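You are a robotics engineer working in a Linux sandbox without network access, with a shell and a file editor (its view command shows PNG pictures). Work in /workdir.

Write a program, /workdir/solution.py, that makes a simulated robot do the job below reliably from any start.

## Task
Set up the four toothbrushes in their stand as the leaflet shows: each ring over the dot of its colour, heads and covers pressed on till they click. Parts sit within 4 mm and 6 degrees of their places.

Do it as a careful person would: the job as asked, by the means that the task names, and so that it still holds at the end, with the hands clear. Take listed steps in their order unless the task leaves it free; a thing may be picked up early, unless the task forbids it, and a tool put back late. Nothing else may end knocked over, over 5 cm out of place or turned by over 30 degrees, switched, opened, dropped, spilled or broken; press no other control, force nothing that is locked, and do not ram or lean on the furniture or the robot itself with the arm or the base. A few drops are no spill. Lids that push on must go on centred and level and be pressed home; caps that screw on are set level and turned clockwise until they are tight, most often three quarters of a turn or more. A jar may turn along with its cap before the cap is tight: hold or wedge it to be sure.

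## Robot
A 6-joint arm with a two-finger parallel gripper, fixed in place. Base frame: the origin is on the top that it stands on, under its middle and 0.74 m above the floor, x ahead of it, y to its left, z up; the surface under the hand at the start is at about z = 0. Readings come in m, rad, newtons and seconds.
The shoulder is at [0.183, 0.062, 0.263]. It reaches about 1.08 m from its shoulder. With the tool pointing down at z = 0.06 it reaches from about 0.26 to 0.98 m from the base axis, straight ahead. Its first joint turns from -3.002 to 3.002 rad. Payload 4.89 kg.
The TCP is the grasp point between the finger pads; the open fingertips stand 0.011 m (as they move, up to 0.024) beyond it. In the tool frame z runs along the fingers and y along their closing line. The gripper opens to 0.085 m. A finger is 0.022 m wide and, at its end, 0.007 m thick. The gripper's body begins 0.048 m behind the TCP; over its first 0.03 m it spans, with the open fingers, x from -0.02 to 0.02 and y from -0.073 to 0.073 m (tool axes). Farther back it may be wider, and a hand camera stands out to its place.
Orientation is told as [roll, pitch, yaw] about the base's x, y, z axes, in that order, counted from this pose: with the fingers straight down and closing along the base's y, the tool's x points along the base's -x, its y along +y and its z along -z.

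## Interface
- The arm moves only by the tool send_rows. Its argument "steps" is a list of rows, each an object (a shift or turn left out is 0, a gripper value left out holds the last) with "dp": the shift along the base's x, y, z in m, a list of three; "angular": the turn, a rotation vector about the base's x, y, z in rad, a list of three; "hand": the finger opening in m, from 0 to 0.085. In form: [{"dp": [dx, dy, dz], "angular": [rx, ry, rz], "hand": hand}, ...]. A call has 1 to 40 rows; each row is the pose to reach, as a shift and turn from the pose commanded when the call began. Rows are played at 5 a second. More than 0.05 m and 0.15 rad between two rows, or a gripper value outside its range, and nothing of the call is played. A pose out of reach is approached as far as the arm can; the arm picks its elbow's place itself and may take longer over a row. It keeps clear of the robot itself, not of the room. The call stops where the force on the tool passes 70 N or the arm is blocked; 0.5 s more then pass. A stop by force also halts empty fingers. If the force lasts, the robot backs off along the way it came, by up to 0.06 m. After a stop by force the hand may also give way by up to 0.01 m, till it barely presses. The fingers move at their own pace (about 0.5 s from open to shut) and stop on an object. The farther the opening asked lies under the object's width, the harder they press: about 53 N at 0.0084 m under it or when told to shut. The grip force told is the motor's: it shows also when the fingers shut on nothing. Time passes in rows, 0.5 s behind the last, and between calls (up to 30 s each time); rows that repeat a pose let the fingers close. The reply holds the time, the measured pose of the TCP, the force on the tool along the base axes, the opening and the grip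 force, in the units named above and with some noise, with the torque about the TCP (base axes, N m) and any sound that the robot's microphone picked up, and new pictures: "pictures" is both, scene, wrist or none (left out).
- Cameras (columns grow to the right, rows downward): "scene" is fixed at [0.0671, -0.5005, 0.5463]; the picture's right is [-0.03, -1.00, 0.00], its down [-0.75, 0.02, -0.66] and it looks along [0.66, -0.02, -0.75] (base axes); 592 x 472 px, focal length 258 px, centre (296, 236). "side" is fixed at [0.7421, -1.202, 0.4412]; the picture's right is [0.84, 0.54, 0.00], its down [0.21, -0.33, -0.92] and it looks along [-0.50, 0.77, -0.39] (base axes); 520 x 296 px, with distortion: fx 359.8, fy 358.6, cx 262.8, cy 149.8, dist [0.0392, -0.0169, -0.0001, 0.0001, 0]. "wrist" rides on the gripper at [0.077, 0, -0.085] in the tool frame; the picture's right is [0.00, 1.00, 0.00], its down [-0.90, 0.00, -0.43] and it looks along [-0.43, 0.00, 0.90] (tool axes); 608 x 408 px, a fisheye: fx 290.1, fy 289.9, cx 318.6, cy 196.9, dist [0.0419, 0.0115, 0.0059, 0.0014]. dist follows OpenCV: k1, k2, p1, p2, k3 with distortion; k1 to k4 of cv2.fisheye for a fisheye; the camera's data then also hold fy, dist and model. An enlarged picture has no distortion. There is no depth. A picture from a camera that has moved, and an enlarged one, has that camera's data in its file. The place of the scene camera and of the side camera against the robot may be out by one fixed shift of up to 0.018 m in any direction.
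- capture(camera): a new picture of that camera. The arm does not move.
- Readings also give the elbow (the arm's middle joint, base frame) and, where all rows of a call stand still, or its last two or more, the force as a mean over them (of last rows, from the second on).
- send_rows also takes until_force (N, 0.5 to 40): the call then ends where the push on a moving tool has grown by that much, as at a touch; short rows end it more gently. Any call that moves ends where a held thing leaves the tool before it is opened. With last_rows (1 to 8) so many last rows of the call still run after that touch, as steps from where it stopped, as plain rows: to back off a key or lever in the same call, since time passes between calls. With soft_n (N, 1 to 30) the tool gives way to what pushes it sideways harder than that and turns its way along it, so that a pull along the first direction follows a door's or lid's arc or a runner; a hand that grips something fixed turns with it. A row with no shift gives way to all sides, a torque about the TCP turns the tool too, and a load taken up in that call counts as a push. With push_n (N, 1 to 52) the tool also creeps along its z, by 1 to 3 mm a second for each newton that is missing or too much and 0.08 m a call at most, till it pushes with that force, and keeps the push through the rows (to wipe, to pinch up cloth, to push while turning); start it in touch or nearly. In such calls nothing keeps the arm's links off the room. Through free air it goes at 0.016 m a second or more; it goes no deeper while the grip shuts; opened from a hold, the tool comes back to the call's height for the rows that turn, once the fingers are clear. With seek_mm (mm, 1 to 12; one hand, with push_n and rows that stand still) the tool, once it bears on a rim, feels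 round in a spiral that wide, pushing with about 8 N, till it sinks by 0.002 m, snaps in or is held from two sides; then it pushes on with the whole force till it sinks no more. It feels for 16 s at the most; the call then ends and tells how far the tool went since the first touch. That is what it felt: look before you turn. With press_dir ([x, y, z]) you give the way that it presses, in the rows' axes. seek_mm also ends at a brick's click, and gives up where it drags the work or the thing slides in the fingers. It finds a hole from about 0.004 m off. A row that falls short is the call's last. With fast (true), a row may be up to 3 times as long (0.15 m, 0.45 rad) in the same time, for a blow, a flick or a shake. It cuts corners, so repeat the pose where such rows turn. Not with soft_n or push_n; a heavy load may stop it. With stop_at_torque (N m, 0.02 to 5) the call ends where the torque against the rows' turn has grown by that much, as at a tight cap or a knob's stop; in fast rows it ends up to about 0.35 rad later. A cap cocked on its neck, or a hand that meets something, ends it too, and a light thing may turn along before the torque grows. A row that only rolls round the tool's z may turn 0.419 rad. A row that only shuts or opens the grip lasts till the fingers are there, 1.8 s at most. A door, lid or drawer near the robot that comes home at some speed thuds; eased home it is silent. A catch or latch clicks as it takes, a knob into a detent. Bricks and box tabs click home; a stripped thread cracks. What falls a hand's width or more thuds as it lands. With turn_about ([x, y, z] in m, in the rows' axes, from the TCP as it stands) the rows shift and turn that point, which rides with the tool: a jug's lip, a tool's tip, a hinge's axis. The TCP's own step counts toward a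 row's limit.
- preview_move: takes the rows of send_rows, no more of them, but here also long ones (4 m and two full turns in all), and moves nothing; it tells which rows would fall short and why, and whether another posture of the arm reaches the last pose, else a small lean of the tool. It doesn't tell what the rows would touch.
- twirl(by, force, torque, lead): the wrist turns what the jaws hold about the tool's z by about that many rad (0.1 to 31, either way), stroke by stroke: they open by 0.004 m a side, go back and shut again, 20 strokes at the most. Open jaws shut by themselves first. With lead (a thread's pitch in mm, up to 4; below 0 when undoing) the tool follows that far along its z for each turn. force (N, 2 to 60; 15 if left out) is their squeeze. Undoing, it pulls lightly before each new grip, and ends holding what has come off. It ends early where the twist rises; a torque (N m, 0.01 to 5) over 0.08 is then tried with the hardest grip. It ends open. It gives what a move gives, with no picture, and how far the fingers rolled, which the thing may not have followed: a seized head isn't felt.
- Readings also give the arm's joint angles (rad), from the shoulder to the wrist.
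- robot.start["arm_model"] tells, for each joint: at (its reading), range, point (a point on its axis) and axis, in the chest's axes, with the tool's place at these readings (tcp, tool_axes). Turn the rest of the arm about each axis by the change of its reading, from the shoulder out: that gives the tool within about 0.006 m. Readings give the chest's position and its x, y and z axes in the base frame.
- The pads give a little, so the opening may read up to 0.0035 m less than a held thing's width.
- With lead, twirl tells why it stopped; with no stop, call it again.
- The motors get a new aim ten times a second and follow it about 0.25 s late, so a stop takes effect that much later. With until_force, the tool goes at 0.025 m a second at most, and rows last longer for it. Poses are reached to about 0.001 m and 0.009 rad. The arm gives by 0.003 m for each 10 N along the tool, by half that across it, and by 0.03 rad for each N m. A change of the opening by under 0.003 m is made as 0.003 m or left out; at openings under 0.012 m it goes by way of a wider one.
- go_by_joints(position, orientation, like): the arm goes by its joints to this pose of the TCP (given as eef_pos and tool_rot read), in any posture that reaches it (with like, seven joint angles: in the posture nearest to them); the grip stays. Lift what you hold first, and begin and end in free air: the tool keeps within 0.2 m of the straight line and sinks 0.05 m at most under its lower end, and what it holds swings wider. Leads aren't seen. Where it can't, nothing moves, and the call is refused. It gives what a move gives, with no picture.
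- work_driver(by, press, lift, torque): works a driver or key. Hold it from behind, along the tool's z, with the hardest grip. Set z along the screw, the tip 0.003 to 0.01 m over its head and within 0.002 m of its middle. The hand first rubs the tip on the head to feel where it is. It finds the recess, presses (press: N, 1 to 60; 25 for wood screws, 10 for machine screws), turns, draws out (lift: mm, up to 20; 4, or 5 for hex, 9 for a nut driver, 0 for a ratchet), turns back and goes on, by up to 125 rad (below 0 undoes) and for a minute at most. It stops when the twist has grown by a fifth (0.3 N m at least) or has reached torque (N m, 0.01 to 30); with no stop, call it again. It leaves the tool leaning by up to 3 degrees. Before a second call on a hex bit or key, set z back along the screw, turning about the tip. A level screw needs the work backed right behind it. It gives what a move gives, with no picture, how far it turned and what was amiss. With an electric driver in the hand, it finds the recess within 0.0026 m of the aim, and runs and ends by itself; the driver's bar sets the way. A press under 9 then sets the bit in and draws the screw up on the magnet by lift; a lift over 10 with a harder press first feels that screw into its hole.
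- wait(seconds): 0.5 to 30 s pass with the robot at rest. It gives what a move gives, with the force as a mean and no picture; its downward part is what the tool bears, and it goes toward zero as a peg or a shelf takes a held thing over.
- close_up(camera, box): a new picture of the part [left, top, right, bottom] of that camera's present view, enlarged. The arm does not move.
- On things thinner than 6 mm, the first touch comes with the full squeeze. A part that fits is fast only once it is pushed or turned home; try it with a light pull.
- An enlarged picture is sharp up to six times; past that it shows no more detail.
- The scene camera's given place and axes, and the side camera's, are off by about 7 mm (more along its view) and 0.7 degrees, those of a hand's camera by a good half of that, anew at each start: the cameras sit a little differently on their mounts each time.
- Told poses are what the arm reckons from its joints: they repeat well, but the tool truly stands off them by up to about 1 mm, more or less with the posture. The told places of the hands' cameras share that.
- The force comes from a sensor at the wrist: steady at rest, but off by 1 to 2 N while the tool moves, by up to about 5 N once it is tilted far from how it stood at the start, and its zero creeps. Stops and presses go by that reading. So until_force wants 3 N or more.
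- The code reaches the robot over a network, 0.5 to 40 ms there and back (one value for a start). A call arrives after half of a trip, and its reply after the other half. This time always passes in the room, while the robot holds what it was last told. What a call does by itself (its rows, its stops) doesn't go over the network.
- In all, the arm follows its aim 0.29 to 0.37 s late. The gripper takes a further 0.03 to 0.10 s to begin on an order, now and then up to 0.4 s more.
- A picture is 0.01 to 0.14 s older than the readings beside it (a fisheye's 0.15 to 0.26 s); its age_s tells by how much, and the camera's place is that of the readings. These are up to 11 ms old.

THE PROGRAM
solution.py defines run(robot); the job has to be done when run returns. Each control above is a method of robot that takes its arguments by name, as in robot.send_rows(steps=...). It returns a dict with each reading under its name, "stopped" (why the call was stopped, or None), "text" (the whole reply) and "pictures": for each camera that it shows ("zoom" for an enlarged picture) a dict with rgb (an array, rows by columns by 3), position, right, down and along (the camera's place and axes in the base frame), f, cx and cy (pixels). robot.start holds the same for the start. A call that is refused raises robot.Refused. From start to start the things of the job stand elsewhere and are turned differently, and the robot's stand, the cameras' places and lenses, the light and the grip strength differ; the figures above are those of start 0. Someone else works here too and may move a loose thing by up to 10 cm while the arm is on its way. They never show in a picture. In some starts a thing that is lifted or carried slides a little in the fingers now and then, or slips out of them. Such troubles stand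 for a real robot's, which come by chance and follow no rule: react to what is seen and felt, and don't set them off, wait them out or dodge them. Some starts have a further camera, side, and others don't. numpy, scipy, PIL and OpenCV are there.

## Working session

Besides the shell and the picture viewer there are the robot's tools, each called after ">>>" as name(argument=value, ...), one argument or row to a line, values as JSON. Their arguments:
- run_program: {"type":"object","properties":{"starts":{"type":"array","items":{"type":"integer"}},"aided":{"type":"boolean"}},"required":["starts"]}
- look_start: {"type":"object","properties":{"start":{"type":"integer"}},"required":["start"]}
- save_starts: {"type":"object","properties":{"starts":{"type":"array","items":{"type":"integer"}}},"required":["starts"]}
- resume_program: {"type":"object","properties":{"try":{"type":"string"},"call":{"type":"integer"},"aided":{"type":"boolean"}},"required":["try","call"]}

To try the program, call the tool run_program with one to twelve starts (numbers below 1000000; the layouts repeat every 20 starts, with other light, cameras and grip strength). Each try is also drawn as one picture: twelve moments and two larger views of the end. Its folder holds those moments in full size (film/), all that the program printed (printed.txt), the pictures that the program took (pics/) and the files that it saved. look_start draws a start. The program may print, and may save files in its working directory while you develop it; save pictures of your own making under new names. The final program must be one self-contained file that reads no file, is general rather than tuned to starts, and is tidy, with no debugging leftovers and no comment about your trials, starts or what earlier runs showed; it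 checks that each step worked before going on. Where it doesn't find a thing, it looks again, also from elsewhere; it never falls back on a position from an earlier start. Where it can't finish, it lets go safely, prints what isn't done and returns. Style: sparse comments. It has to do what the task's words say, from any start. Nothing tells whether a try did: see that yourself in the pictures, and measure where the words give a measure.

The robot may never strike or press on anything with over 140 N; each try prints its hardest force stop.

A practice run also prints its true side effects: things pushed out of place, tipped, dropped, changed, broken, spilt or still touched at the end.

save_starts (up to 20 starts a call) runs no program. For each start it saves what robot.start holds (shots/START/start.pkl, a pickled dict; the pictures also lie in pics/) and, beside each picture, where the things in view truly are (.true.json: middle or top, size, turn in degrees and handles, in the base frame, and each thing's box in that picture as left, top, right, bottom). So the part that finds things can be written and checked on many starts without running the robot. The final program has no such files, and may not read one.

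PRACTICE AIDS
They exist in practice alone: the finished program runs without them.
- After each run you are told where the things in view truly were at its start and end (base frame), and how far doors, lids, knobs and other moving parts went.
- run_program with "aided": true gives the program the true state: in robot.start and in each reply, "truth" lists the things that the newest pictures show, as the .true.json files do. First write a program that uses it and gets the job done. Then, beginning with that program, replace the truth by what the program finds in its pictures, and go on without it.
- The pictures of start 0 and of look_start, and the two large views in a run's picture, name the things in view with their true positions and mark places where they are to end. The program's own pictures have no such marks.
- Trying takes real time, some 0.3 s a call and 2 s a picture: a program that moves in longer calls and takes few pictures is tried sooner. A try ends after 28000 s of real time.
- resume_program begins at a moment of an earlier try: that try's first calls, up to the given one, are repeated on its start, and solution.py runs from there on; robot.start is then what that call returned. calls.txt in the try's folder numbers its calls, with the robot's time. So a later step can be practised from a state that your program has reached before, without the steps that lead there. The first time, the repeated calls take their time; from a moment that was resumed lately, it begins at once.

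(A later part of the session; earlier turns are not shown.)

```bash
cd /workdir && sed -n 560,1100p src/h_job.py
```

```text
        yaw = tool_angles(self.arm.tool.R)[0]
        if not (self.locate_lying(part) if part.lying else self.locate(part) or self.locate(part, yaw + 1)):
            part.lose()
            raise Trouble('it is not where it was')
        self.find_face(part)

    def find_face(self, part):
        """Looks at a standing handle from side after side till its button has shown."""
        for side in (0, 2, -2, 1, -1, 3):
            if part.face_unseen and not part.lying:
                self.locate(part, part.pose.yaw + np.pi + side)


# ---------------------------------------------------------------- the job

class Job(Scout):
    def __init__(self, robot):
        super().__init__(robot)
        self.faults = {}

    # taking a part

    def plan_grip(self, part, goal):
        """The best way to hold a standing part, as the tool's pose in the part's frame."""
        kind, tip = part.kind, finger_tip(part.kind.width)
        line = np.linspace(kind.low, kind.high, 12)[:, None] * Z
        grips, costs = [], []
        for azimuth, lean, offset in itertools.product(
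                np.arange(24) * 15 * DEG, np.radians([0, 12, -12, 22, -22, 32, -32]), np.arange(-12, 13, 3) * MM):
            axes = tool_axes(azimuth, lean)
            end = turn(Z * azimuth)[:, 0] * offset + Z * (kind.low + 0.011 * abs(np.sin(lean)))
            grip = Pose(end - axes[:, 2] * tip, axes)
            x, _, z = grip.inverse()(line).T
            touch = (np.abs(x) < 0.0085) & (z < tip + 1e-6) & (z > tip - 0.036)
            on_button = part.name == 'handle' and abs(np.sin(azimuth)) > 0.75
            if touch.mean() > 0.55 and not on_button:
                grips.append(grip)
                costs.append(abs(lean) * 6 + 4 * (1 - touch.mean()) + 250 * abs(x[touch].mean())
                             + (2 if kind.faced else 0.3) * np.cos(azimuth) + part.shyness(part.pose @ grip))
        room = self.room([part.pose @ grip for grip in grips], part, part.pose)
        if kind.faced:
            room = np.minimum(room, self.room([goal @ grip for grip in grips], part, goal))
        for i in np.argsort(np.array(costs) + (np.maximum(0.008 - room, 0) / 0.0025) ** 2):
            tool = part.pose @ grips[i]
            there = [goal.shifted(Z * z) @ grips[i] for z in (0, 0.06)] if kind.faced else []
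            if room[i] > 0.5 * MM and self.arm.reaches(*there, tool.shifted(part.way_out), tool):
                return grips[i]
        raise HemmedIn('there is no way to take hold of it')

    def hover(self, part, tool):
        self.arm.opening = part.kind.opening
        self.travel(tool.shifted(part.way_out))

    def grasp(self, part, tool):
        arm = self.arm
        self.hover(part, tool)
        if not (arm.follow([tool], step=0.005, hold=1, until_force=5) or part.lying and apart(arm.tool, tool) < 0.0035):
            part.bumps.append(tool)
            part.margin = min(part.margin + 1.5 * MM, 5 * MM)
            raise Trouble('the fingers met something on the way down')
        arm.grip(part.kind.squeeze)
        if abs(arm.width - part.kind.width) > 0.003:
            arm.grip(part.kind.opening)
            raise Trouble('the fingers did not close on it')
        self.held, self.in_hand = part, arm.tool.inverse() @ part.pose
        self.in_hand.p[1] = 0

    def pick(self, part, goal):
        for _ in range(3):
            grip, before = self.plan_grip(part, goal), part.pose
            self.hover(part, part.pose @ grip)
            self.confirm(part)
            if apart(part.pose, before) < 0.003:
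                break
        self.grasp(part, part.pose @ grip)

    def see_held(self, view):
        """Measures how the part now sits in the fingers; tells by how much it has moved, if that shows."""
        part, tool = self.held, self.arm.tool
        before = tool @ self.in_hand
        frame = np.array([np.cross(tool.R[:, 1], before.R[:, 2]), tool.R[:, 1], before.R[:, 2]]).T
        spread = (0.002, 0.001, 0.002, 0.01, 0.02, 0.2 if part.kind.faced else 1e-4)
        across = lattice(1.5 * MM, 0.5 * MM, frame.T[1:2])
        fits = []
        for tilt, reach, slide in ((0, 2, 0), (0, 4, 14), *((tilt, 3, 8) for tilt in (3, -3, 7, -7, 12, -12))):
            shifts = combine(across, lattice(reach * MM, 0.6 * MM, frame.T[:1]),
                             lattice(slide * MM, 2 * MM, frame.T[2:]))
            start = before.swung(tool.at(0.012), tool.R[:, 1] * tilt * DEG)
            pose, _ = search(part.shape, [start], shifts, [view], 0.5 * MM)
            fits.append(best_fit(refine(part.shape, spun, [view], spread, frame=frame)
                                 for spun in likely_spins(part.shape, pose, [view], 48 * DEG)))
            if fits[-1][1] > part.kind.good_fit:
                break
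        pose, share = best_fit(fits)
        if share < part.kind.least_fit:
            return None
        pose = part.faced(pose, view)
        self.in_hand = tool.inverse() @ pose
        return apart(pose, before)

    def release(self):
        arm, part, held = self.arm, self.held, self.arm.tool @ self.in_hand
        part.pose, part.face_unseen, self.held = held, part.name == 'handle', None
        if not part.lying:
            part.pose = upright(held.p, held.yaw)
            if part.place is None:
                part.pose.p[2] = self.floor(held.p)
            elif part.fast or not part.kind.clicks:
                part.pose.p[2] = self.home(part, part.place).p[2]
        arm.grip(part.kind.opening)
        arm.follow([arm.tool.shifted(part.way_out)], step=0.02, hold=1)

    # standing up what has fallen

    def links_clear(self, tool):
        """Whether the arm can lean the tool like that with its wrist clear of everything."""
        joints = self.arm.solve(tool)
        if joints is None or not self.arm.reaches(*(tool.shifted(Z * z) for z in (0.04, 0.08, 0.14, 0.2, 0))):
            return False
        pivots = self.arm.chain(joints)[2]
        links = np.linspace(pivots[2:5], pivots[3:6], 8).reshape(-1, 3)
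        return links[:, 2].min() > 0.07 and clearance(links, self.blocks()) > 0.058

    def plan_rescue(self, part):
        """A grip on a lying part, and whether it leaves the hand over the top once the part is upright."""
        kind, pose, tip = part.kind, part.pose, finger_tip(part.kind.width)
        hand, closed = hand_points(kind.opening), hand_points(kind.width)
        heights = np.linspace(min(0.01, kind.high / 3), min(0.075, kind.high - MM), 7)
        tools, costs, stands = [], [], []
        for lean, roll, side, height, depth in itertools.product(
                np.radians([-40, -20, 0, 12, 22, 30, 38, 46, 56]), np.radians([0, 12, -12, 24, -24]), (1, -1),
                heights, np.minimum([0.011, 0.007, 0.004], part.shape.radius - 2 * MM)):
            level = tool_axes(pose.heading + np.pi * (side < 0), side * lean)
            axes = turn(pose.R[:, 2] * roll) @ level
            corner = pose.at(height) + depth * unit(axes[:, 2] - axes[:, 2] @ pose.R[:, 2] * pose.R[:, 2])
            tools.append(Pose(corner - axes @ (-np.sign(side * lean) * 0.011, 0, tip), axes))
            drop = max(0.0, 2 * MM - pose.inverse()(tools[-1](closed))[:, 2].min())
            stands.append(lean > 0.3 and drop < 0.012)
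            costs.append(2 * abs(roll) + abs(lean - 0.7) - 300 * depth + 20 * abs(height - part.shape.length / 2)
                         + (drop / MM if stands[-1] else 25) + part.shyness(tools[-1]))
        points = np.array([(pose.inverse() @ tool)(hand) for tool in tools])
        free, room = clearance(points, Part(part.name, Pose()).blocks()), self.low_room(tools, part, kind.hand)
        for i in np.argsort(costs + (np.maximum(0.005 - np.minimum(free, room), 0) / 0.0015) ** 2):
            if free[i] > 0.5 * MM and room[i] > part.margin and self.links_clear(tools[i]):
                return tools[i], stands[i]
        raise HemmedIn('there is no way to take hold of it')

    def stand_up(self, part):
        """Where the hand has no room to stand a lying part up at once, it first lays it down elsewhere."""
        for _ in range(3):
            tool, stands = self.plan_rescue(part)
            self.go_up()
            self.travel(tool.shifted(0.2 * Z))
            self.grasp(part, tool)
            self.park(stands)
            if stands:
                return
            self.confirm(part)
        raise Trouble('it could not be stood up')

    def open_spots(self, part):
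        """Shifts that take a part along the floor to where the hand has more room, the best first."""
        pose, kind = part.pose, part.kind
        axis = np.linspace(pose.p, pose.at(part.shape.length), 24) * (1, 1, 0)
        ways = np.r_[0:50:5, 50:190:10][:, None] * MM
        paths = np.array([ways * turn(Z * a)[:, 0] for a in pose.heading + np.arange(24) * 15 * DEG])
        gaps = clearance(axis + paths[:, :, None], self.walls(part))
        free = np.minimum.accumulate(gaps, 1) > min(gaps[0, 0], part.shape.radius) - MM
        shifts = paths[:, 1:][free[:, 1:]]
        ends = pose.at((kind.low + kind.high) / 2 if part.lying else 0) * (1, 1, 0) + shifts
        ends[:, 2] = self.floor(ends) + 0.0025
        yaws = pose.heading + np.arange(0, 360, 180 if part.lying else 45) * DEG
        tools = [Pose(end + Z * finger_tip(kind.opening), tool_axes(yaw)) for end in ends for yaw in yaws]
        room = self.low_room(tools, part, kind.hand).reshape(len(ends), -1).max(1) if tools else np.zeros(0)
        costs = 0.05 * np.linalg.norm(shifts, axis=1) - np.minimum(room, 0.008)
        if part.name == 'head':  # rolled aside, a head rocks back
            costs += 0.4 * np.linalg.norm(np.cross(shifts, pose.R[:, 2]), axis=1)
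        return shifts[np.argsort(costs)]

    def plan_drag(self, part):
        """A pose in which the shut fingertips bear on the part, their stroke, and the part's way into the open.
        A lying part rolls under the fingertips by half of what they move across it."""
        crests, axis = [part.pose.at(part.shape.length)], part.pose.R[:, 2]
        if part.lying:
            crests = [part.pose.at(part.kind.high * t) + Z * part.shape.radius for t in (0.2, 0.55, 0.9)]
        tilts = np.radians([0, 14, -14, 28, -28])
        for early, shift in itertools.product((0.5, 0), self.open_spots(part)[:12:3]):
            across = (shift - shift @ axis * axis) * part.lying
            share = min(1.0, 0.012 / (np.linalg.norm(across) + 1e-9))
            stroke, lead = (shift + across) * share, across * share * early
            tools, costs = [], []
            for yaw, lean, roll, crest in itertools.product(np.arange(8) * np.pi / 4, tilts, tilts, crests):
                axes = tool_axes(part.pose.heading + yaw, lean, roll)
                tools.append(Pose(crest - lead - finger_tip(0) * axes[:, 2], axes))
                costs.append(8 * (abs(lean) + abs(roll)) + 300 * abs(lead @ axes[:, 1]) + part.shyness(tools[-1]))
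            room = np.min([self.low_room([tool.shifted(stroke * t) for tool in tools], part, hand_points(0))
                           for t in np.linspace(0, 1, 3 + int(np.linalg.norm(stroke) / 0.03))], 0)
            for i in np.argsort(costs + (np.maximum(0.005 - room, 0) / 0.0015) ** 2):
                if room[i] > MM and self.links_clear(tools[i]) and self.links_clear(tools[i].shifted(stroke)):
                    return tools[i], stroke, shift * share
        raise Trouble('there is no way to get at it')

    def drag(self, part):
        """Draws a part that cannot be gripped away from what hems it in."""
        arm, lightly = self.arm, {'push_n': 4, 'press_dir': [0, 0, -1]}
        tool, stroke, way = self.plan_drag(part)
        part.bumps.append(tool)
        self.go_up()
        arm.opening = 0.0
        self.travel(tool.shifted(0.2 * Z))
        arm.follow([tool.shifted(0.06 * Z)], hold=0)
        if arm.follow([tool.shifted(0.008 * Z)], step=0.005, hold=0, until_force=5):
            arm.follow([arm.tool], hold=8, **lightly)
            arm.follow([arm.tool.shifted(stroke)], step=0.003, **lightly)
        part.pose = part.pose.shifted(way)
        part.lose()

    def hindrance(self, part):
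        """A loose, standing part that keeps the hand from a lying one, if moving such parts would help."""
        loose, tool = [other for other in self.resting(part) if other.place is None and not other.lying], None
        for other in loose:
            other.lost = True
        with suppress(HemmedIn):
            tool, _ = self.plan_rescue(part)
        for other in loose:
            other.lost = False
        return tool and min(loose, default=None, key=lambda other: clearance(tool(part.kind.hand), other.blocks()))

    def make_room(self, part):
        if part.lying and (other := self.hindrance(part)):
            self.pick(other, other.pose)
            self.park()
        else:
            self.drag(part)

    def parking(self, spot, yaw, stands):
        """The tool's pose that has the held part standing or lying on the spot."""
        part, fingers = self.held, self.in_hand.R[2]
        rest = Pose() if stands else laid(part.shape).spun(-np.arctan2(fingers[1], fingers[0]))
        tool = upright(spot, yaw) @ rest @ self.in_hand.inverse()
        return tool.shifted(Z * max(0.0, MM - tool(hand_points(part.kind.width))[:, 2].min()))

    def can_stand_up(self, part, pose):
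        part.pose = pose
        with suppress(HemmedIn):
            return self.plan_rescue(part)[1]

    def park(self, stands=True):
        """Puts the held part on a bare spot and lets go of it."""
        arm, part = self.arm, self.held
        self.go_up()
        hull = np.vstack([hand_points(part.kind.opening), body_points(part.shape, self.in_hand)])
        blocks = self.blocks()
        yaws = sorted(np.arange(12) * np.pi / 6, key=lambda a: apart(self.parking(X, a, stands), Pose(X, arm.tool.R)))
        for spot, yaw in itertools.product(self.free_spots(arm.tool.p), yaws):
            tool = self.parking(spot, yaw, stands)
            if (clearance(tool(hull), blocks) > 0.015 and self.links_clear(tool)
                    and (stands or self.can_stand_up(part, tool @ self.in_hand))):
                break
        else:
            raise Trouble('there is no room to put it down')
        self.travel(tool.shifted(0.2 * Z))
        arm.follow([tool.shifted(0.03 * Z)])
        if stands:
            self.see_held(arm.picture(part.box(arm.tool @ self.in_hand)))
            tool = self.parking(spot, (arm.tool @ self.in_hand).yaw, stands)
        arm.follow([tool.shifted(0.012 * Z)])
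        arm.follow([tool.shifted(-0.004 * Z)], step=0.002, until_force=3)
        part.place = None
        self.release()
        self.go_up()

    # putting a part on

    def best_turn(self, part, goal):
        """How far the goal must turn for the hand's sake; a round part goes on with the camera in front."""
        spins = np.arange(-18, 18) * 10 * DEG
        tools = [goal.spun(a) @ self.in_hand.inverse() for a in spins]
        room = self.room(tools, part, goal)
        if part.kind.faced:
            costs = np.abs(spins) + 10 * (room < 2 * MM)
        else:
            facing = np.cos([tool_angles(tool.R)[0] - self.stand.yaw for tool in tools])
            costs = (np.maximum(0.012 - room, 0) / 0.003) ** 2 + facing
        for i in np.argsort(costs):
            if self.arm.reaches(tools[i].shifted(Z * (part.kind.gate - part.kind.seat + 0.03)), tools[i]):
                return spins[i]
        raise Trouble('its place is out of reach')

    def see_target(self, part, place, view):
        """Where the part's way in truly is, as a shift from where it should be."""
        if part.name == 'handle':
            pose, share = fit_level(STAND, self.stand, view, 0.006, 1.5 * DEG, self.others())
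            if share < 0.4:
                raise Trouble('the stand is not where it was')
            return (pose(HOLES[place]) - self.stand(HOLES[place])) * (1, 1, 0)
        below = self.member('head' if part.name == 'cover' else 'handle', place)
        others, start = self.others(below), self.home(below, place)
        start = upright([*below.pose.p[:2], start.p[2]], below.pose.yaw)
        pose, _ = search(below.shape, [start], lattice(4 * MM, 0.5 * MM), [view], 0.4 * MM, others)
        spread = (0.002, 0.002, 1e-4, below.kind.sway, below.kind.sway, 0.05)
        pose, share = refine(below.shape, pose, [view], spread, others=others)
        if share < below.kind.least_fit:
            raise Trouble('the brush is not where it was')
        return (pose.at(part.kind.gate - below.kind.seat) - self.stand(HOLES[place])) * (1, 1, 0)

    def carry(self, part, place):
        """Brings the part over its place and measures both. Returns the pose that it is to take."""
        arm, kind, home = self.arm, part.kind, self.home(part, place)
        goal = home.spun(self.best_turn(part, home))
        for higher in (0, 0.006, 0.012, 0.003):
            self.travel(goal.shifted(Z * (kind.gate - kind.seat + 0.028 + higher)) @ self.in_hand.inverse())
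            if arm.width < kind.width - 0.004:
                raise Dropped('it slipped out of the fingers')
            below = self.stand(DOTS[place]) if part.name == 'handle' else part.box(goal.shifted(-0.015 * Z))
            view = arm.picture(np.vstack([part.box(arm.tool @ self.in_hand), below]))
            moved = self.see_held(view)
            off = self.see_target(part, place, view)
            if moved is not None and moved < 0.003:
                break
            if kind.faced:
                goal = home.spun(self.best_turn(part, home))
        return goal.shifted(off)

    def height(self, goal):
        return (self.arm.tool @ self.in_hand).p[2] - goal.p[2]

    def enter(self, part, goal):
        """Lowers the part through its way in; tells whether it went. A cover keeps off the bristles at first."""
        arm, kind = self.arm, part.kind
        bias = self.stand.R[:, 0] * kind.bias
        above = goal.shifted(bias + Z * (kind.gate - kind.seat + 2 * MM)) @ self.in_hand.inverse()
        arm.follow([above], step=0.02, hold=1)
        arm.settle(above, self.in_hand.p)
        free = arm.force[2]
        arm.shift(-6 * MM * Z)
        if arm.force[2] - free < 3:
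            inside = arm.tool.shifted(Z * (kind.slack - self.height(goal)) - bias)
            arm.follow([inside], step=0.003, hold=1, until_force=5)
            if self.height(goal) < max(kind.slack, -0.002) + 0.0045:
                return True
        arm.follow([above], step=0.02, hold=0)
        return False

    def put(self, part, place):
        """Where the part meets an edge, the robot looks again and feels round for the way in."""
        circle = np.array([(np.cos(a), np.sin(a), 0) for a in np.arange(6) * np.pi / 3]) * MM
        part.place = None
        self.arm.follow([self.arm.tool.shifted(part.way_out)], step=0.015, hold=1)
        for offsets in ([0], [0, *circle], [0, *2 * circle]):
            goal = self.carry(part, place)
            if any(self.enter(part, goal.shifted(off)) for off in offsets):
                part.place = place
                return
        raise Trouble('it would not go in')

    def twist(self, angle):
        """Turns the held part about its axis, as far towards that angle as the hand can follow; tells how far."""
        part, held = self.held, self.arm.tool @ self.in_hand
        tools = [held.spun(a) @ self.in_hand.inverse() for a in np.linspace(0, angle, int(abs(angle) / 0.1) + 2)[1:]]
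        rooms = self.room(tools, part, held)
        free = [room > MM and self.arm.solve(tool) is not None for tool, room in zip(tools, rooms)]
        tools = tools[:(free + [False]).index(False)]
        if tools:
            self.arm.follow(tools, hold=1)
        return wrap((self.arm.tool @ self.in_hand).yaw - held.yaw)

    def face(self, part):
        """Turns the part on its place to face the front; tells whether it does."""
        for _ in range(3):
            self.see_held(self.arm.picture(part.box(self.arm.tool @ self.in_hand)))
            angle = wrap(self.stand.yaw - (self.arm.tool @ self.in_hand).yaw)
            if abs(angle) > DEG:
                self.twist(angle)
            if abs(angle) < 3 * DEG:
                return True
        return False

    def press(self, part):
        arm, home = self.arm, self.home(part, part.place)
        free, clicks = arm.force[2], arm.clicks
        while arm.force[2] - free < (10 if arm.clicks > clicks else 52) and self.height(home) > -0.007:
            arm.shift(-4 * MM * Z)
        part.fast = arm.clicks > clicks
        arm.send([Pose([*arm.aim.p[:2], arm.tool.p[2]], arm.aim.R)] * 2)

    def tamp(self, ring, place):
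        """Pushes a ring that hangs askew on its handle down onto its seat."""
        arm, home = self.arm, self.member('handle', place).pose @ upright(Z * ring.kind.seat)
        arm.opening = 0.0145
        self.in_hand = Pose(Z * (ring.shape.length + finger_tip(arm.opening)), DOWN).inverse()
        tool = home.spun(self.best_turn(ring, home)) @ self.in_hand.inverse()
        self.travel(tool.shifted(0.04 * Z))
        arm.follow([tool], step=0.002, hold=0, until_force=6)
        ring.lose()

    # checking

    def misturns(self, place):
        """How far the handle, and the head once it is fast, face away from the front."""
        parts = [self.member(name, place) for name in ('handle', 'head')]
        return [wrap(part.pose.yaw - self.stand.yaw) for part in parts if part and part.fast == part.kind.clicks]

    def check_handle(self, place, side=None):
        """Measures the handle anew; a head that is fast has turned with it."""
        handle, head = self.member('handle', place), self.member('head', place)
        before, handle.face_unseen = handle.pose.yaw, True
        seen = self.locate(handle, side)
        self.find_face(handle)
        if head and head.fast:
            head.pose = head.pose.spun(handle.pose.yaw - before)
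        for part in self.parts:
            if not seen and handle.face_unseen and part.place == place:
                part.lose()

    def sits_right(self, part):
        """Whether the part is home; the topmost part of a brush also answers for the way it faces."""
        if part.place is None or not self.is_on(part.name, part.place):
            return False
        turns = self.misturns(part.place)
        straight = abs(np.mean(turns)) < 2.5 * DEG and np.abs(turns).max() < 5.5 * DEG
        later = STEPS[STEPS.index(part.name) + 1:]
        covered = any(self.is_on(name, part.place) and KINDS[name].clicks for name in later)
        home = np.linalg.norm(part.pose.p - self.home(part, part.place).p) < 3.5 * MM
        return covered or home and (straight or part.name == 'ring')

    # the whole

    def choose(self, name, place):
        """The part that is on that brush already, else a fallen one, else the nearest."""
        colour = list(self.dots)[place]
        free = [part for part in self.parts
                if part.name == name and part.place is None and part.colour in (None, colour) and part.tries > 0]
        return self.member(name, place) or min(free, default=None, key=lambda part: (
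            not (part.lost or part.lying), np.linalg.norm(part.pose.p - self.stand.p)))

    def fit_on(self, part, place):
        if part.name == 'ring' and self.is_over(part, place) and not self.member('head', place):
            self.tamp(part, place)
        if part.lost:
            self.search_for(part, place)
            if part.place is not None and (part.name == 'ring' or self.sits_right(part)):
                return
        elif part.lying:
            self.confirm(part)
        if part.lying:
            self.stand_up(part)
        self.pick(part, self.home(part, place))
        if part.fast:
            turned = self.twist(-np.mean(self.misturns(place)))
            for other in (self.member('handle', place), self.member('head', place)):
                other.pose = other.pose.spun(turned)
        else:
            if part.place is None:
                self.put(part, place)
            if (not part.kind.faced or self.face(part)) and part.kind.clicks:
                self.press(part)
        self.release()
        if part.name != 'handle':
            self.check_handle(place)
        self.confirm(part)

    def recover(self, part, place, trouble):
        """Leaves the hand empty and high, and looks what has changed."""
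        self.wary = True
        if self.held and isinstance(trouble, Dropped):
            fallen, self.held = self.held, None
            fallen.pose = self.arm.tool @ self.in_hand
            fallen.lose()
            self.arm.grip(fallen.kind.opening)
        elif self.held and self.held.place is not None:
            self.release()
        elif isinstance(trouble, HemmedIn) and (part.lying or part.name == 'ring'):
            self.make_room(part)
        self.go_up()
        self.review()
        if self.held:
            self.park()
        if part.name != 'handle' and self.is_on('handle', place):
            self.check_handle(place, self.stand.yaw + np.pi)

    def install(self, part, place):
        """Works on one part of one brush till it sits right or its tries are used up."""
        trouble = None
        while trouble or part.tries > 0 and self.is_ready(part.name, place) and not self.sits_right(part):
            try:
                if trouble:
                    self.recover(part, place, trouble)
                    trouble = None
                else:
                    part.tries -= 1
                    self.fit_on(part, place)
            except Trouble as error:
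                part.tries -= 5 if isinstance(error, Missing) else bool(trouble)
                trouble = self.faults[part.name, place] = error
                if part.tries < -8:
                    raise

    def build(self, place, names):
        for name in names:
            if part := self.choose(name, place):
                self.install(part, place)

    def work(self):
        """Each step of the leaflet is done on all four brushes, after a check of the steps before it."""
        self.survey()
        far_first = np.argsort(-np.linalg.norm(self.stand(HOLES) - self.trays[0].p, axis=1))
        for step, place in itertools.product(range(len(STEPS)), far_first):
            self.build(place, STEPS[:step + 1])
        for place in range(4):
            if self.is_on('handle', place):
                self.check_handle(place, self.stand.yaw + np.pi)
            self.build(place, STEPS)
        self.overview(self.stand.at(0.15))

    def give_up(self):
        """Sets down what the hand still holds, and lifts the hand."""
        with suppress(Trouble):
            if self.held:
                self.arm.follow([self.arm.tool.shifted(-self.arm.tool.p[2] * Z)], step=0.005, until_force=4)
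                self.release()
        self.go_up()

    def report(self):
        for (place, colour), name in itertools.product(enumerate(self.dots or ()), STEPS):
            part = self.member(name, place)
            if not (part and self.sits_right(part)):
                otherwise = 'it does not sit right' if part else 'it was not put on'
                print(f'The {name} of the {colour} brush is not done: {self.faults.get((name, place), otherwise)}.')


def run(robot):
    job = Job(robot)
    try:
        job.work()
    except Exception as trouble:
        print(f'The job is not finished: {trouble}.')
        job.give_up()
    job.report()
```

```bash
cd /workdir && cat src/a_head.py src/c_shapes.py src/e_room.py src/g_find.py
```

```text
"""Sets up four toothbrushes in their stand: handles, rings, heads, covers."""
import itertools
from contextlib import suppress
from dataclasses import dataclass

import cv2
import numpy as np
from scipy.interpolate import interp1d
from scipy.optimize import least_squares
from scipy.spatial.transform import Rotation

MM = 0.001
DEG = np.pi / 180
X, Y, Z = np.eye(3)
DOWN = np.diag([-1.0, 1.0, -1.0])


# ---------------------------------------------------------------- the parts (mm)

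# The stand and the trays face along x, like the parts in them.
HOLES = np.array([(0, y, 8) for y in (-90, -30, 30, 90)]) * MM
DOTS = HOLES[:, None] + np.array([(31.5, 0, 28.2), (-31.5, 0, 28.2)]) * MM
SIDE_DOTS = HOLES[:, None] + np.array([(38, 0, 10), (-38, 0, 10)]) * MM
STAND_HALF, TRAY_HALF = np.array([38, 125]) * MM, np.array([75, 125]) * MM
TRAY_FLOOR, TRAY_RIM, TRAY_WALL, CUP_TOP, TALLEST = np.array([4.4, 11.6, 2.4, 24, 208]) * MM
BACK_ROW, FRONT_ROW = (np.array([(x, y, 4.4) for y in (-90, -30, 30, 90)]) * MM for x in (-38, 38))
BOARD = Pose(4.5 * MM * Z, turn(-30 * DEG * Y))
COLOURS = {'blue': (75, 135, 210), 'pink': (230, 135, 170), 'green': (90, 180, 95), 'orange': (240, 135, 45)}


class Shape:
    """Round pieces (foot, axis, length, r0, r1, bore), circles and lines, in a thing's frame."""

    def __init__(self, length, radius, clear=False):
        self.length, self.radius, self.clear = length * MM, radius * MM, clear
        self.pieces, self.circles, self.lines = [], [], []

    def piece(self, z0, z1, r0, r1=None, bore=0.0, foot=(0, 0, 0), axis=Z):
        r1 = r0 if r1 is None else r1
        self.pieces.append(((foot + axis * z0) * MM, axis, (z1 - z0) * MM, r0 * MM, r1 * MM, bore * MM))

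    def circle(self, z, r, foot=(0, 0, 0), axis=Z, weight=1.0):
        self.circles.append(((foot + axis * z) * MM, axis, r * MM, weight))

    def rectangle(self, z, half, corner):
        for a, b, side in ((0, 1, 1), (0, 1, -1), (1, 0, 1), (1, 0, -1)):
            ends = np.full((2, 3), float(z))
            ends[:, a], ends[:, b] = (corner - half[a], half[a] - corner), side * half[b]
            self.lines.append(ends * MM)


def make_stand():
    s = Shape(36, 0, clear=True)
    for dot in DOTS.reshape(-1, 3):
        s.circle(0, 4.6, dot / MM)
    return s


def make_tray():
    s = Shape(11.6, 0, clear=True)
    s.rectangle(11.6, TRAY_HALF / MM, 16)
    s.rectangle(11.6, (TRAY_HALF - TRAY_WALL) / MM, 16)
    return s


def make_leaflet():
    """The board's outline. It leans back from its foot."""
    s, corners = Shape(264, 0, clear=True), BOARD([(0, -0.21, 0), (0, 0.21, 0), (0, 0.21, 0.3), (0, -0.21, 0.3)])
    s.lines = [corners[[i, i - 1]] for i in range(4)]
    return s


def make_handle():
    s = Shape(147, 13.6)
    for piece in ((0, 83, 13.6), (83, 112, 13.6, 13), (112, 117, 10.2), (117, 118, 10.2, 9.2),
                  (118, 126, 5.5), (126, 127, 5.5, 4.5), (127, 146.2, 2), (146.2, 147, 2, 1.35)):
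        s.piece(*piece)
    for z, r in ((112, 13), (117, 10.2), (118, 9.2), (126, 5.5), (127, 4.5)):
        s.circle(z, r)
    s.circle(146.2, 2, weight=3)
    s.circle(147, 1.35, weight=3)
    return s


def make_ring():
    s = Shape(8.3, 9.35)
    s.piece(0, 8.3, 9.35, bore=5.95)
    for z, r in itertools.product((0, 8.3), (5.95, 9.35)):
        s.circle(z, r)
    return s


def make_stem(foot_weight):
    """As much of a head as looks the same from all sides."""
    s = Shape(65.5, 6.6)
    for piece in ((0, 23, 6.6), (23, 30, 6.6, 5.35), (30, 37, 5.35, 4.3), (37, 43.5, 4.3, 3.4), (43.5, 54, 3.4)):
        s.piece(*piece)
    s.circle(0, 6.6, weight=foot_weight)
    return s


def make_head():
    s, disc = make_stem(3), np.array([0, 0, 58.6])
    s.piece(-2.7, 1.95, 6.5, foot=disc, axis=X)
    s.circle(-2.7, 6.5, disc, X, weight=1.5)
    s.circle(1.95, 6.5, disc, X, weight=1.5)
    for count, r in ((11, 4.37), (5, 1.82)):
        for a in np.arange(count) * 2 * np.pi / count:
            foot = disc + r * np.array([0, np.cos(a), np.sin(a)])
            s.piece(1.95, 7.9, 1.0, foot=foot, axis=X)
            s.circle(7.9, 1.0, foot, X, weight=0.5)
    return s


def make_cover(end_weight):
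    s = Shape(86, 13, clear=True)
    s.piece(0, 84.5, 12.95)
    s.piece(0, 82.4, 10.6)
    for z, r, weight in ((0, 12.95, 1), (0, 10.6, 1), (82.5, 10.55, 2), (84.6, 12.55, 1.5), (86.1, 10.2, 1)):
        s.circle(z, r, weight=weight * end_weight)
    return s


STAND, TRAY, LEAFLET, STEM, TUBE = make_stand(), make_tray(), make_leaflet(), make_stem(1), make_cover(0.35)
SHAPES = {'handle': make_handle(), 'ring': make_ring(), 'head': make_head(), 'cover': make_cover(1)}


def laid(shape):
    """The pose of a shape that lies along x with its middle over the origin."""
    return Pose((-shape.length / 2, 0, shape.radius), turn(Y * np.pi / 2))


def finger_tip(opening):
    """How far the fingertips stand beyond the TCP."""
    return np.sqrt((57.5 * MM) ** 2 - (opening / 2 - 5.5 * MM) ** 2) - 33 * MM


# ---------------------------------------------------------------- room for the hand

class Block:
    """An upright prism with a rounded rectangle for its plan; with `wall`, only a wall that thick."""

    def __init__(self, place, half, corner, top, wall=None):
        self.place, self.half, self.corner, self.top, self.wall = place, np.array(half), corner, top, wall

    def beside(self, points):
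        q = np.abs(((points - self.place.p) @ self.place.R)[..., :2]) - self.half + self.corner
        way = np.linalg.norm(np.maximum(q, 0), axis=-1) + np.minimum(q.max(-1), 0) - self.corner
        return np.maximum(way, -way - self.wall) if self.wall else way


def post(point, radius, top):
    return Block(upright(point), (radius, radius), radius, top)


def clearance(points, blocks):
    """The least distance from the points to the blocks; the last two axes are points and xyz."""
    least = np.full(points.shape[:-2], np.inf)
    for block in blocks:
        least = np.minimum(least, np.maximum(block.beside(points), points[..., 2] - block.top).min(-1))
    return least


def rise_needed(points, blocks, margin):
    """How far the points must rise to pass over the blocks."""
    rise = np.full(points.shape[:-2], -np.inf)
    for block in blocks:
        under = np.where(block.beside(points) < margin, block.top - points[..., 2], -np.inf)
        rise = np.maximum(rise, under.max(-1))
    return rise


def hand_points(opening):
    """Points on the fingers, the gripper's body, the camera and the wrist, in the tool frame."""
    w, tip = opening / 2 / MM, finger_tip(opening) / MM
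    levels = ((0, w, w + 7, 11), (6, w, w + 7, 11), (13, w, w + 8, 11), (22, w, w + 13, 11),
              (36, w, w + 27, 13), (50, w, w + 34, 16), (70, 0, (w + 104) / 2, 19), (86, 0, 70, 20))
    points = [(x, side * y, tip - back) for back, inner, outer, half in levels for side in (1, -1)
              for y in np.linspace(inner, outer, 4 if back < 10 else 2 + back // 18)
              for x in np.linspace(-half, half, 7 if back < 10 else 3)]
    points += [(40 * np.cos(a), 40 * np.sin(a), z) for a in np.arange(12) * np.pi / 6 for z in (-90, -130, -180)]
    for profile in (((45, -108), (60, -90), (88, -76), (100, -98)), ((-30, -76), (-57, -76), (-57, -120))):
        points += [(x, y, z) for x, z in np.linspace(profile[:-1], profile[1:], 4).reshape(-1, 2)
                   for y in np.linspace(-22, 22, 6)]
    return np.array(points) * MM


def body_points(shape, pose):
    """Points on a part's hull."""
    a = np.arange(8) * np.pi / 4
    return pose([(shape.radius * np.cos(t), shape.radius * np.sin(t), z)
                 for t in a for z in np.linspace(0, shape.length, 5)])


# ---------------------------------------------------------------- finding things

def top_view(view, middle, reach, step):
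    """The picture laid onto the level plane through `middle`: places, colours and which are in sight."""
    ticks = np.arange(-reach, reach, step)
    places = middle + ticks[None, :, None] * X + ticks[:, None, None] * Y
    pixels = view.project(places)
    ahead = (places - view.pose.p) @ view.pose.R[:, 2] > 0
    return places, sample(view.rgb, pixels).astype(np.float32), view.inside(pixels) & ahead


def peaks_of(score, spacing, count):
    score, found = score.copy(), []
    for _ in range(count):
        at = np.unravel_index(score.argmax(), score.shape)
        found.append(at)
        cv2.circle(score, (int(at[1]), int(at[0])), int(spacing), -1e9, -1)
    return found


def find_slabs(view, shape, count):
    """Rough places of the dark stand or of the blue trays on the wooden top, with their merit."""
    step, along = 5 * MM, view.pose.R[:, 2]
    middle = (view.pose.p + unit(along * (1, 1, 0) + 1e-9) * 0.3) * (1, 1, 0) + Z * shape.length * 0.7
    places, rgb, seen = top_view(view, middle, 0.8, step)
    blueness = (rgb[..., 2] - rgb[..., 0]) / (rgb[..., 2] + rgb[..., 0] + 20)
    light = rgb.sum(-1) / 3
    wood = seen & (blueness < -0.12) & (light > 50)
    if wood.sum() < 500:
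        return []
    if shape is STAND:
        half, own = STAND_HALF, (light < 0.72 * np.median(light[wood])) & (np.abs(blueness) < 0.15) & (light > 12)
    else:
        half, own = TRAY_HALF, (blueness > 0.04) & (light > 0.4 * np.median(light[wood]))
    own, wood = (own & seen).astype(np.float32), wood.astype(np.float32)
    ticks = np.arange(-36, 37) * step
    patch = ticks[None, :, None] * X + ticks[:, None, None] * Y
    yaws, scores = np.arange(-90, 90, 4) * DEG, []
    for yaw in yaws:
        way = Block(upright((0, 0, 0), yaw), half, 14 * MM, 0).beside(patch)
        inner, rim = ((mask / mask.sum()).astype(np.float32) for mask in (way < 0, (way > 0) & (way < 0.03)))
        scores.append(cv2.filter2D(own, -1, inner) * cv2.filter2D(1 + wood - own, -1, rim) / 2)
    best, which = np.max(scores, 0), np.argmax(scores, 0)
    return [(best[at], upright(places[at] * (1, 1, 0), yaws[which[at]])) for at in peaks_of(best, 0.12 / step, count)]


def fit_level(shape, guess, view, reach, swing, others=(), step=2 * MM):
    """Fits the stand or a tray near the guess. Returns the pose and the share that fits."""
    poses = [guess.spun(a) for a in lattice(swing, step / 0.08, [(1,)])[:, 0]]
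    pose, _ = search(shape, poses, lattice(reach, step), [view], 0.6 * step, others)
    return refine(shape, pose, [view], (0.02, 0.02, 1e-4, 1e-4, 1e-4, 0.1), others=others)


def fit_dots(guess, view, reach, swing):
    """Fits the stand's dots freely, as a camera that sits wrongly would show them."""
    ray = unit(guess.p - view.pose.p)
    poses = [guess.spun(a).shifted(ray * depth) for a in lattice(swing, 1.5 * DEG, [(1,)])[:, 0]
             for depth in np.arange(-24, 25, 8) * MM]
    pose, _ = search(STAND, poses, lattice(reach, 2 * MM), [view], 1.2 * MM)
    return refine(STAND, pose, [view], (0.02, 0.02, 0.02, 0.05, 0.05, 0.1))


def likely_spins(shape, pose, views, swing):
    """A head's pose spun within the swing to where its bristles fit best and, as tufts look alike, to either side."""
    if shape is not SHAPES['head']:
        return [pose]
    poses = [pose.spun(a) for a in lattice(swing, 4 * DEG, [(1,)])[:, 0]]
    best, _ = search(shape, poses, lattice(MM, 0.5 * MM, pose.R.T[:2]), views, 0.3 * MM)
    return [best.spun(a * DEG) for a in (0, 5, -5)]


def fit_lying(shape, guess, views, others):
    """Fits a lying part to two views, either end first. Returns the pose and the share that fits."""
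    rough, half, fits = STEM if shape is SHAPES['head'] else shape, shape.length / 2, []
    for start in (guess, guess.swung(guess.at(half), Z * np.pi)):
        along = start.R[:, 2]
        shifts = combine(lattice(0.3 * shape.length + 0.004, 1.5 * MM, [along]),
                         lattice(0.012, MM, [np.cross(Z, along)]))
        pose, _ = search(rough, [start.swung(start.at(half), Z * a) for a in np.arange(-10, 11, 1.25) * DEG],
                         shifts, views[:1], 0.7 * MM, others)
        ray = unit(views[0].pose.p - pose.at(half))
        pitch = unit(np.cross(ray, pose.R[:, 2]))
        shifts = combine(np.arange(-8, 30)[:, None] * MM * ray, lattice(6 * MM, MM, [pose.R[:, 2]]))
        pose, _ = search(rough, [pose.swung(pose.at(half), pitch * a) for a in np.arange(-30, 31, 1.5) * DEG],
                         shifts, views, 0.6 * MM, others)
        spread = (0.01, 0.01, 0.01, 0.1, 0.1, 1e-4)
        pose, _ = refine(rough, pose, views, spread, frame=pose.R, others=others)
        shifts = combine(lattice(1.2 * MM, 0.4 * MM, pose.R.T[:2]), lattice(4 * MM, 0.4 * MM, pose.R.T[2:]))
        fits.append(search(shape, likely_spins(shape, pose, views, np.pi), shifts, views, 0.3 * MM, others))
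    pose, _ = best_fit(fits)
    return refine(shape, pose, views, spread, frame=pose.R, others=others)


def see_button(pose, view):
    """The handle's pose spun to where its dark button shows, or None.
    The button stands proud, so only its upper rim keeps its place in a view from above."""
    eye, aside = pose.inverse()(view.pose.p), np.arange(-70, 71) * DEG
    spins = np.arctan2(eye[1], eye[0]) + aside
    spin, height, r, a = np.meshgrid(spins, np.arange(91.5, 103, 0.5), (3.5, 4, 5, 5.5),
                                     np.linspace(10, 170, 13) * DEG, indexing='ij')
    bearing = spin + r * np.cos(a) / 13.3
    points = pose(np.stack([13.3 * np.cos(bearing), 13.3 * np.sin(bearing), height + r * np.sin(a)], -1) * MM)
    light = view.colours(points).sum(-1) + 10
    inner, outer = light[:, :, :2].sum(2), light[:, :, 2:].sum(2)
    contrast = (outer - inner) / (outer + inner) * view.inside(view.project(points)).all(2)
    best = np.unravel_index(contrast.mean(-1).argmax(), contrast.shape[:2])
    clear = np.quantile(contrast[best], 0.25) > 0.14 and abs(aside[best[0]]) < 66 * DEG
    return pose.spun(spins[best[0]]) if clear else None


def tint(rgb):
    rgb = np.log(np.asarray(rgb, float) + 8)
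    return rgb[..., ::2] - rgb[..., 1:2]


def read_dots(stand, view):
    """The stand's pose, facing the side that has blue on the left, and each hole's colour with its tint."""
    patch = lattice(2 * MM, MM)
    tints = tint(np.median(view.colours(stand(DOTS)[:, :, None] + patch).reshape(4, -1, 3), axis=1))
    grey = tint(np.median(view.colours(stand(DOTS * (0.7, 0.65, 1)).reshape(-1, 1, 3) + patch), axis=(0, 1)))
    likeness = {name: unit(tints - grey) @ unit(tint(rgb)) for name, rgb in COLOURS.items()}
    order = max(itertools.permutations(COLOURS), key=lambda names: sum(likeness[n][i] for i, n in enumerate(names)))
    if min(likeness[n][i] for i, n in enumerate(order)) < 0.7:
        return stand, None
    dots = list(zip(order, tints))
    return (stand, dict(dots)) if order.index('blue') < 2 else (stand.spun(np.pi), dict(dots[::-1]))


def read_tray(tray, view):
    """Whether the tray holds the handles or the heads, and its pose turned to face as they do."""
    fits = []
    for (name, row), side in itertools.product((('handle', BACK_ROW), ('head', FRONT_ROW)), (tray, tray.spun(np.pi))):
        scores = [search(SHAPES[name], [side @ upright(slot)], lattice(2 * MM, MM), [view], MM)[1] for slot in row]
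        fits.append(((name, side), sum(scores)))
    return best_fit(fits)[0]


def calibrate(sightings, stand):
    """The wrist camera's mount and the stand's pose from (view, pixels of the dots) seen from all round."""
    def placed(x):
        return stand.shifted(x[6:9]).spun(x[9])

    def misses(x):
        dots = placed(x)(DOTS.reshape(-1, 3))
        return np.hstack([(view.remount(x[:6]).project(dots) - pixels).ravel() / view.scale(stand.p) / MM
                          for view, pixels in sightings] + [x[:3] / 0.03, x[3:6] / 0.03])

    fit = least_squares(misses, np.zeros(10), loss='soft_l1', f_scale=0.3, x_scale=MM)
    return fit.x[:6], placed(fit.x)


def ring_colour(pose, view, dots, others):
    points = outline(SHAPES['ring'], pose, view, others)[0]
    middle = pose.at(SHAPES['ring'].length / 2)
    radial = points - middle - ((points - middle) @ pose.R[:, 2:]) * pose.R[:, 2]
    seen = unit(np.median(tint(view.colours(points - radial + unit(radial) * 7.6 * MM)), axis=0))
    return max(dots, key=lambda name: seen @ unit(dots[name]))


def ring_blobs(view, middle, reach, colour):
    """Places that show a ring of that tint, the likeliest first."""
    places, rgb, seen = top_view(view, middle * (1, 1, 0) + Z * 0.01, reach, MM)
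    along, across = np.moveaxis(tint(rgb) @ np.array([unit(colour), unit(colour)[::-1] * (1, -1)]).T, -1, 0)
    alike = np.clip(along / np.linalg.norm(colour), 0, 1.1) ** 2 * np.exp(-(across / 0.25) ** 2) * seen
    alike *= sample(view.heed, view.project(places))
    r = np.hypot(*np.mgrid[-20:21, -20:21])
    inner, outer = ((mask / mask.sum()).astype(np.float32) for mask in ((r > 4) & (r < 9), (r > 13) & (r < 20)))
    score = cv2.filter2D(alike.astype(np.float32), -1, inner - 1.2 * outer)
    return [places[at] for at in peaks_of(score, 15, 4) if score[at] > 0.15]
```

```bash
cd /workdir && cat dbg.py x_cfg.py x_drop.py x_quick.py; ls runs/055_start18; cut -c1-220 runs/055_start18/printed.txt | tail -150
```

```text
# ---- development wrapper: records calls, pictures and fits
import pickle as _pk, time as _tm, traceback as _tb
np.set_printoptions(precision=1,suppress=True,linewidth=220)
_L=[]; _S=dict(truth=None,t=0,n=0,job=None,depth=0,cpu=_tm.process_time())
_F=open('trace.txt','w')
def _say(*a): print('%3d'%_S['n'],' '*_S['depth'],*a,file=_F); _F.flush()
def _show(p): return '%s yaw %.1f tilt %.1f'%(p.p*1000,p.yaw/DEG,p.tilt/DEG) if p else None
_K={}
def _watch(T,at=None):
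    j=_S['job']
    for t in T:
        c=np.array(t['centre']); known=_K.setdefault(t['name'],[])
        if j and j.held and j.held.name in t['name'] and at is not None and np.linalg.norm(c-at)<np.linalg.norm(j.in_hand.at(j.held.shape.length/2))+0.01: continue
        if not any(np.linalg.norm(c-k)<0.004 for k in known):
            known.append(c)
            if _S['n']>0 and not (j and j.stand and c[2]>0.07 and np.linalg.norm((j.stand(HOLES)-c)[:,:2],axis=1).min()<0.005 and t['tilt']<5): _say('NEW',t['name'],c*1000,t['yaw'],t['tilt'])
class _Robot:
    def __init__(s,r): s.Refused=r.Refused; s.r=r; s.start=r.start; _S['truth']=r.start.get('truth'); _watch(_S['truth'] or [])
    def __getattr__(s,n):
        def f(**k):
            r=getattr(s.r,n)(**k); _S['n']+=1
            if r.get('truth'): _S['truth']=r['truth']; _watch(r['truth'],np.array(r.get('eef_pos') or (_S['job'].arm.tool.p if _S['job'] else [0,0,0])))
            if n=='send_rows':
                _say('.',len(k['steps']),'rows',np.array(r['eef_pos'])*1000,'F',np.array(r['contact_force']),'w %.1f'%(r['gripper_width']*1000),r.get('heard') or '',(r['stopped'] or '')[:70])
            if n in('capture','close_up'):
                pic=list(r['pictures'].values())[0]; j=_S['job']
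                _L.append(dict(pic={a:b for a,b in pic.items() if a!='rgb'},png=cv2.imencode('.jpg',pic['rgb'][...,::-1],[1,97,cv2.IMWRITE_JPEG_SAMPLING_FACTOR,cv2.IMWRITE_JPEG_SAMPLING_FACTOR_444])[1].tobytes(),n=_S['n'],truth=_S['truth'],camera=k['camera'],fits=[],mount=j.arm.mount,tool=(j.arm.tool.p,j.arm.tool.R),width=j.arm.width,held=j.held and (j.held.name,j.in_hand.p.copy(),j.in_hand.R)))
                _say('picture',len(_L)-1)
            return r
        return f
_refine=refine
def refine(shape,pose,views,spread,*a,**k):
    out=_refine(shape,pose,views,spread,*a,**k)
    name=next(n for n,s in {**SHAPES,'stand':STAND,'tray':TRAY,'stem':STEM,'tube':TUBE,'leaflet':LEAFLET}.items() if s is shape)
    mid=out[0].at(shape.length/2); T=[t for t in _S['truth'] or [] if name.replace('stem','head').replace('tube','cover') in t['name']]; extra=''
    if T:
        t=min(T,key=lambda t:np.linalg.norm(t['centre']-mid)); extra='| err %s yaw %.1f (tilt %s)'%((mid-t['centre'])*1000,wrap(out[0].yaw+np.pi/2-t['yaw']*DEG)/DEG,t['tilt'])
    _say('fit',name,_show(out[0]),'share %.2f'%out[1],extra)
    if _L: _L[-1]['fits'].append((name,out[0].p,out[0].R,out[1]))
    return out
_calibrate=calibrate
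def calibrate(*a):
    out=_calibrate(*a); _say('mount',out[0][:3]/DEG,out[0][3:]*1000,_show(out[1])); return out
def _brief(x):
    if isinstance(x,Part): return (x.colour or '')+x.name
    if isinstance(x,Pose): return _show(x)
    if isinstance(x,View): return ''
    if isinstance(x,list): return [_brief(y) for y in x]
    if isinstance(x,float): return '%.4f'%x
    if isinstance(x,np.ndarray): return x*1000
    return x
def _trace(name):
    f=getattr(Job,name)
    def g(s,*a,**k):
        _S['job']=s; _say('>',name,*[_brief(x) for x in a if not isinstance(x,Pose)]); _S['depth']+=1
        try:
            out=f(s,*a,**k)
            if name=='plan_grip': _say('= grip',out.p*1000,tool_angles(out.R)/DEG)
            elif out is not None: _say('=',_brief(out))
            return out
        except Trouble as e:
            _say('!',repr(e)); raise
        finally: _S['depth']-=1
    setattr(Job,name,g)
for _n,_f in [*vars(Scout).items(),*vars(Job).items()]:
    if callable(_f) and _n not in ('has_colour','hull','bodies','is_taken','can_stand_up','far_first','is_over','is_open','open_spots','build','report','find_face','is_on','do_step','misturns','links_clear','parking','hover','sits_right','go_up','loose_things','__init__','blocks','others','route','travel','viewpoint','look_at','overview','guesses','fence','furnish','floor','home','room','rise','member','height','fixed_views','best_spin','choose') and not _n.startswith('_'): _trace(_n)
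_run=run
def run(robot):
    t=_tm.time()
    try: _run(_Robot(robot))
    except Exception: print(_tb.format_exc()[-200:]); _say(_tb.format_exc())
    finally:
        _pk.dump(_L,open('log.pkl','wb')); print('real %.0f s, cpu %.0f s, pictures %d'%(_tm.time()-t,_tm.process_time()-_S['cpu'],len(_L)))
_see_button=see_button
def see_button(pose,view):
    out=_see_button(pose,view); T=[t for t in _S['truth'] or [] if 'handle' in t['name']]
    t=T and min(T,key=lambda t:np.linalg.norm(t['centre']-pose.at(0.0735)))
    _say('button',out and '%.1f'%(out.yaw/DEG),'err %.1f'%(wrap(out.yaw+np.pi/2-t['yaw']*DEG)/DEG) if out and t else ''); return out
SEED=11; LIFT=0.3; WOB=0.003; NSTEPS=4; ODDS=dict(handle=0,ring=0.25,head=0.25,cover=0.25)
# ---- development wrapper: lets parts go on the way
_rng=np.random.default_rng(SEED); _done=set(); _send=Arm.send; _put=Job.put; _plan=dict(left=None)
def _put2(s,part,place):
    key=(part.name,place)
    if key not in _done and _rng.random()<ODDS[part.name]:
        _plan['left']='lift' if _rng.random()<LIFT else 'carry'
    _done.add(key); _plan['calls']=0
    try: return _put(s,part,place)
    finally: _plan['left']=None
def _send2(s,poses,**o):
    if _plan['left']:
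        _plan['calls']+=1
        if _plan['calls']==(1 if _plan['left']=='lift' else 2):
            k=int(_rng.integers(1,max(2,len(poses)-1))); k=k if _plan['left']!='lift' else max(k,min(3,len(poses)-2)); wob=np.r_[_rng.uniform(-WOB,WOB,2),0]*(_plan['left']=='lift'); poses=[p.shifted(wob*(i>=k-1)) for i,p in enumerate(poses)]; _plan['left']=None; job=_S['job']; poses=poses[:k+3]
            rows=[{'dp':(p.p-s.aim.p).tolist(),'angular':turn_of(p.R@s.aim.R.T).tolist(),'hand':s.opening if i<k else job.held.kind.width+0.006} for i,p in enumerate(poses)]
            _say('LET GO',job.held.name,'row',k,poses[k].p*1000)
            try: s.read(s.robot.send_rows(steps=rows))
            except s.robot.Refused: return _send(s,poses,**o)
            s.aim=s.tool
            raise Dropped('test drop')
    return _send(s,poses,**o)
Job.put=_put2; Arm.send=_send2
_run2=run
def run(robot):
    global _rng
    _rng=np.random.default_rng(SEED+int(robot.start['pictures']['scene']['rgb'][::7,::7].sum())); _run2(robot)
_search_for=Job.search_for
def _search2(s,part,place):
    try: return _search_for(s,part,place)
    except Missing: part.tries-=6; raise
Job.search_for=_search2
calls.txt
film
film.png
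log.pkl
pics
printed.txt
solution.py
trace.txt
The ring of the orange brush is not done: it is not where it was.
The head of the orange brush is not done: it was not put on.
The cover of the orange brush is not done: it was not put on.
real 1182 s, cpu 132 s, pictures 205
```

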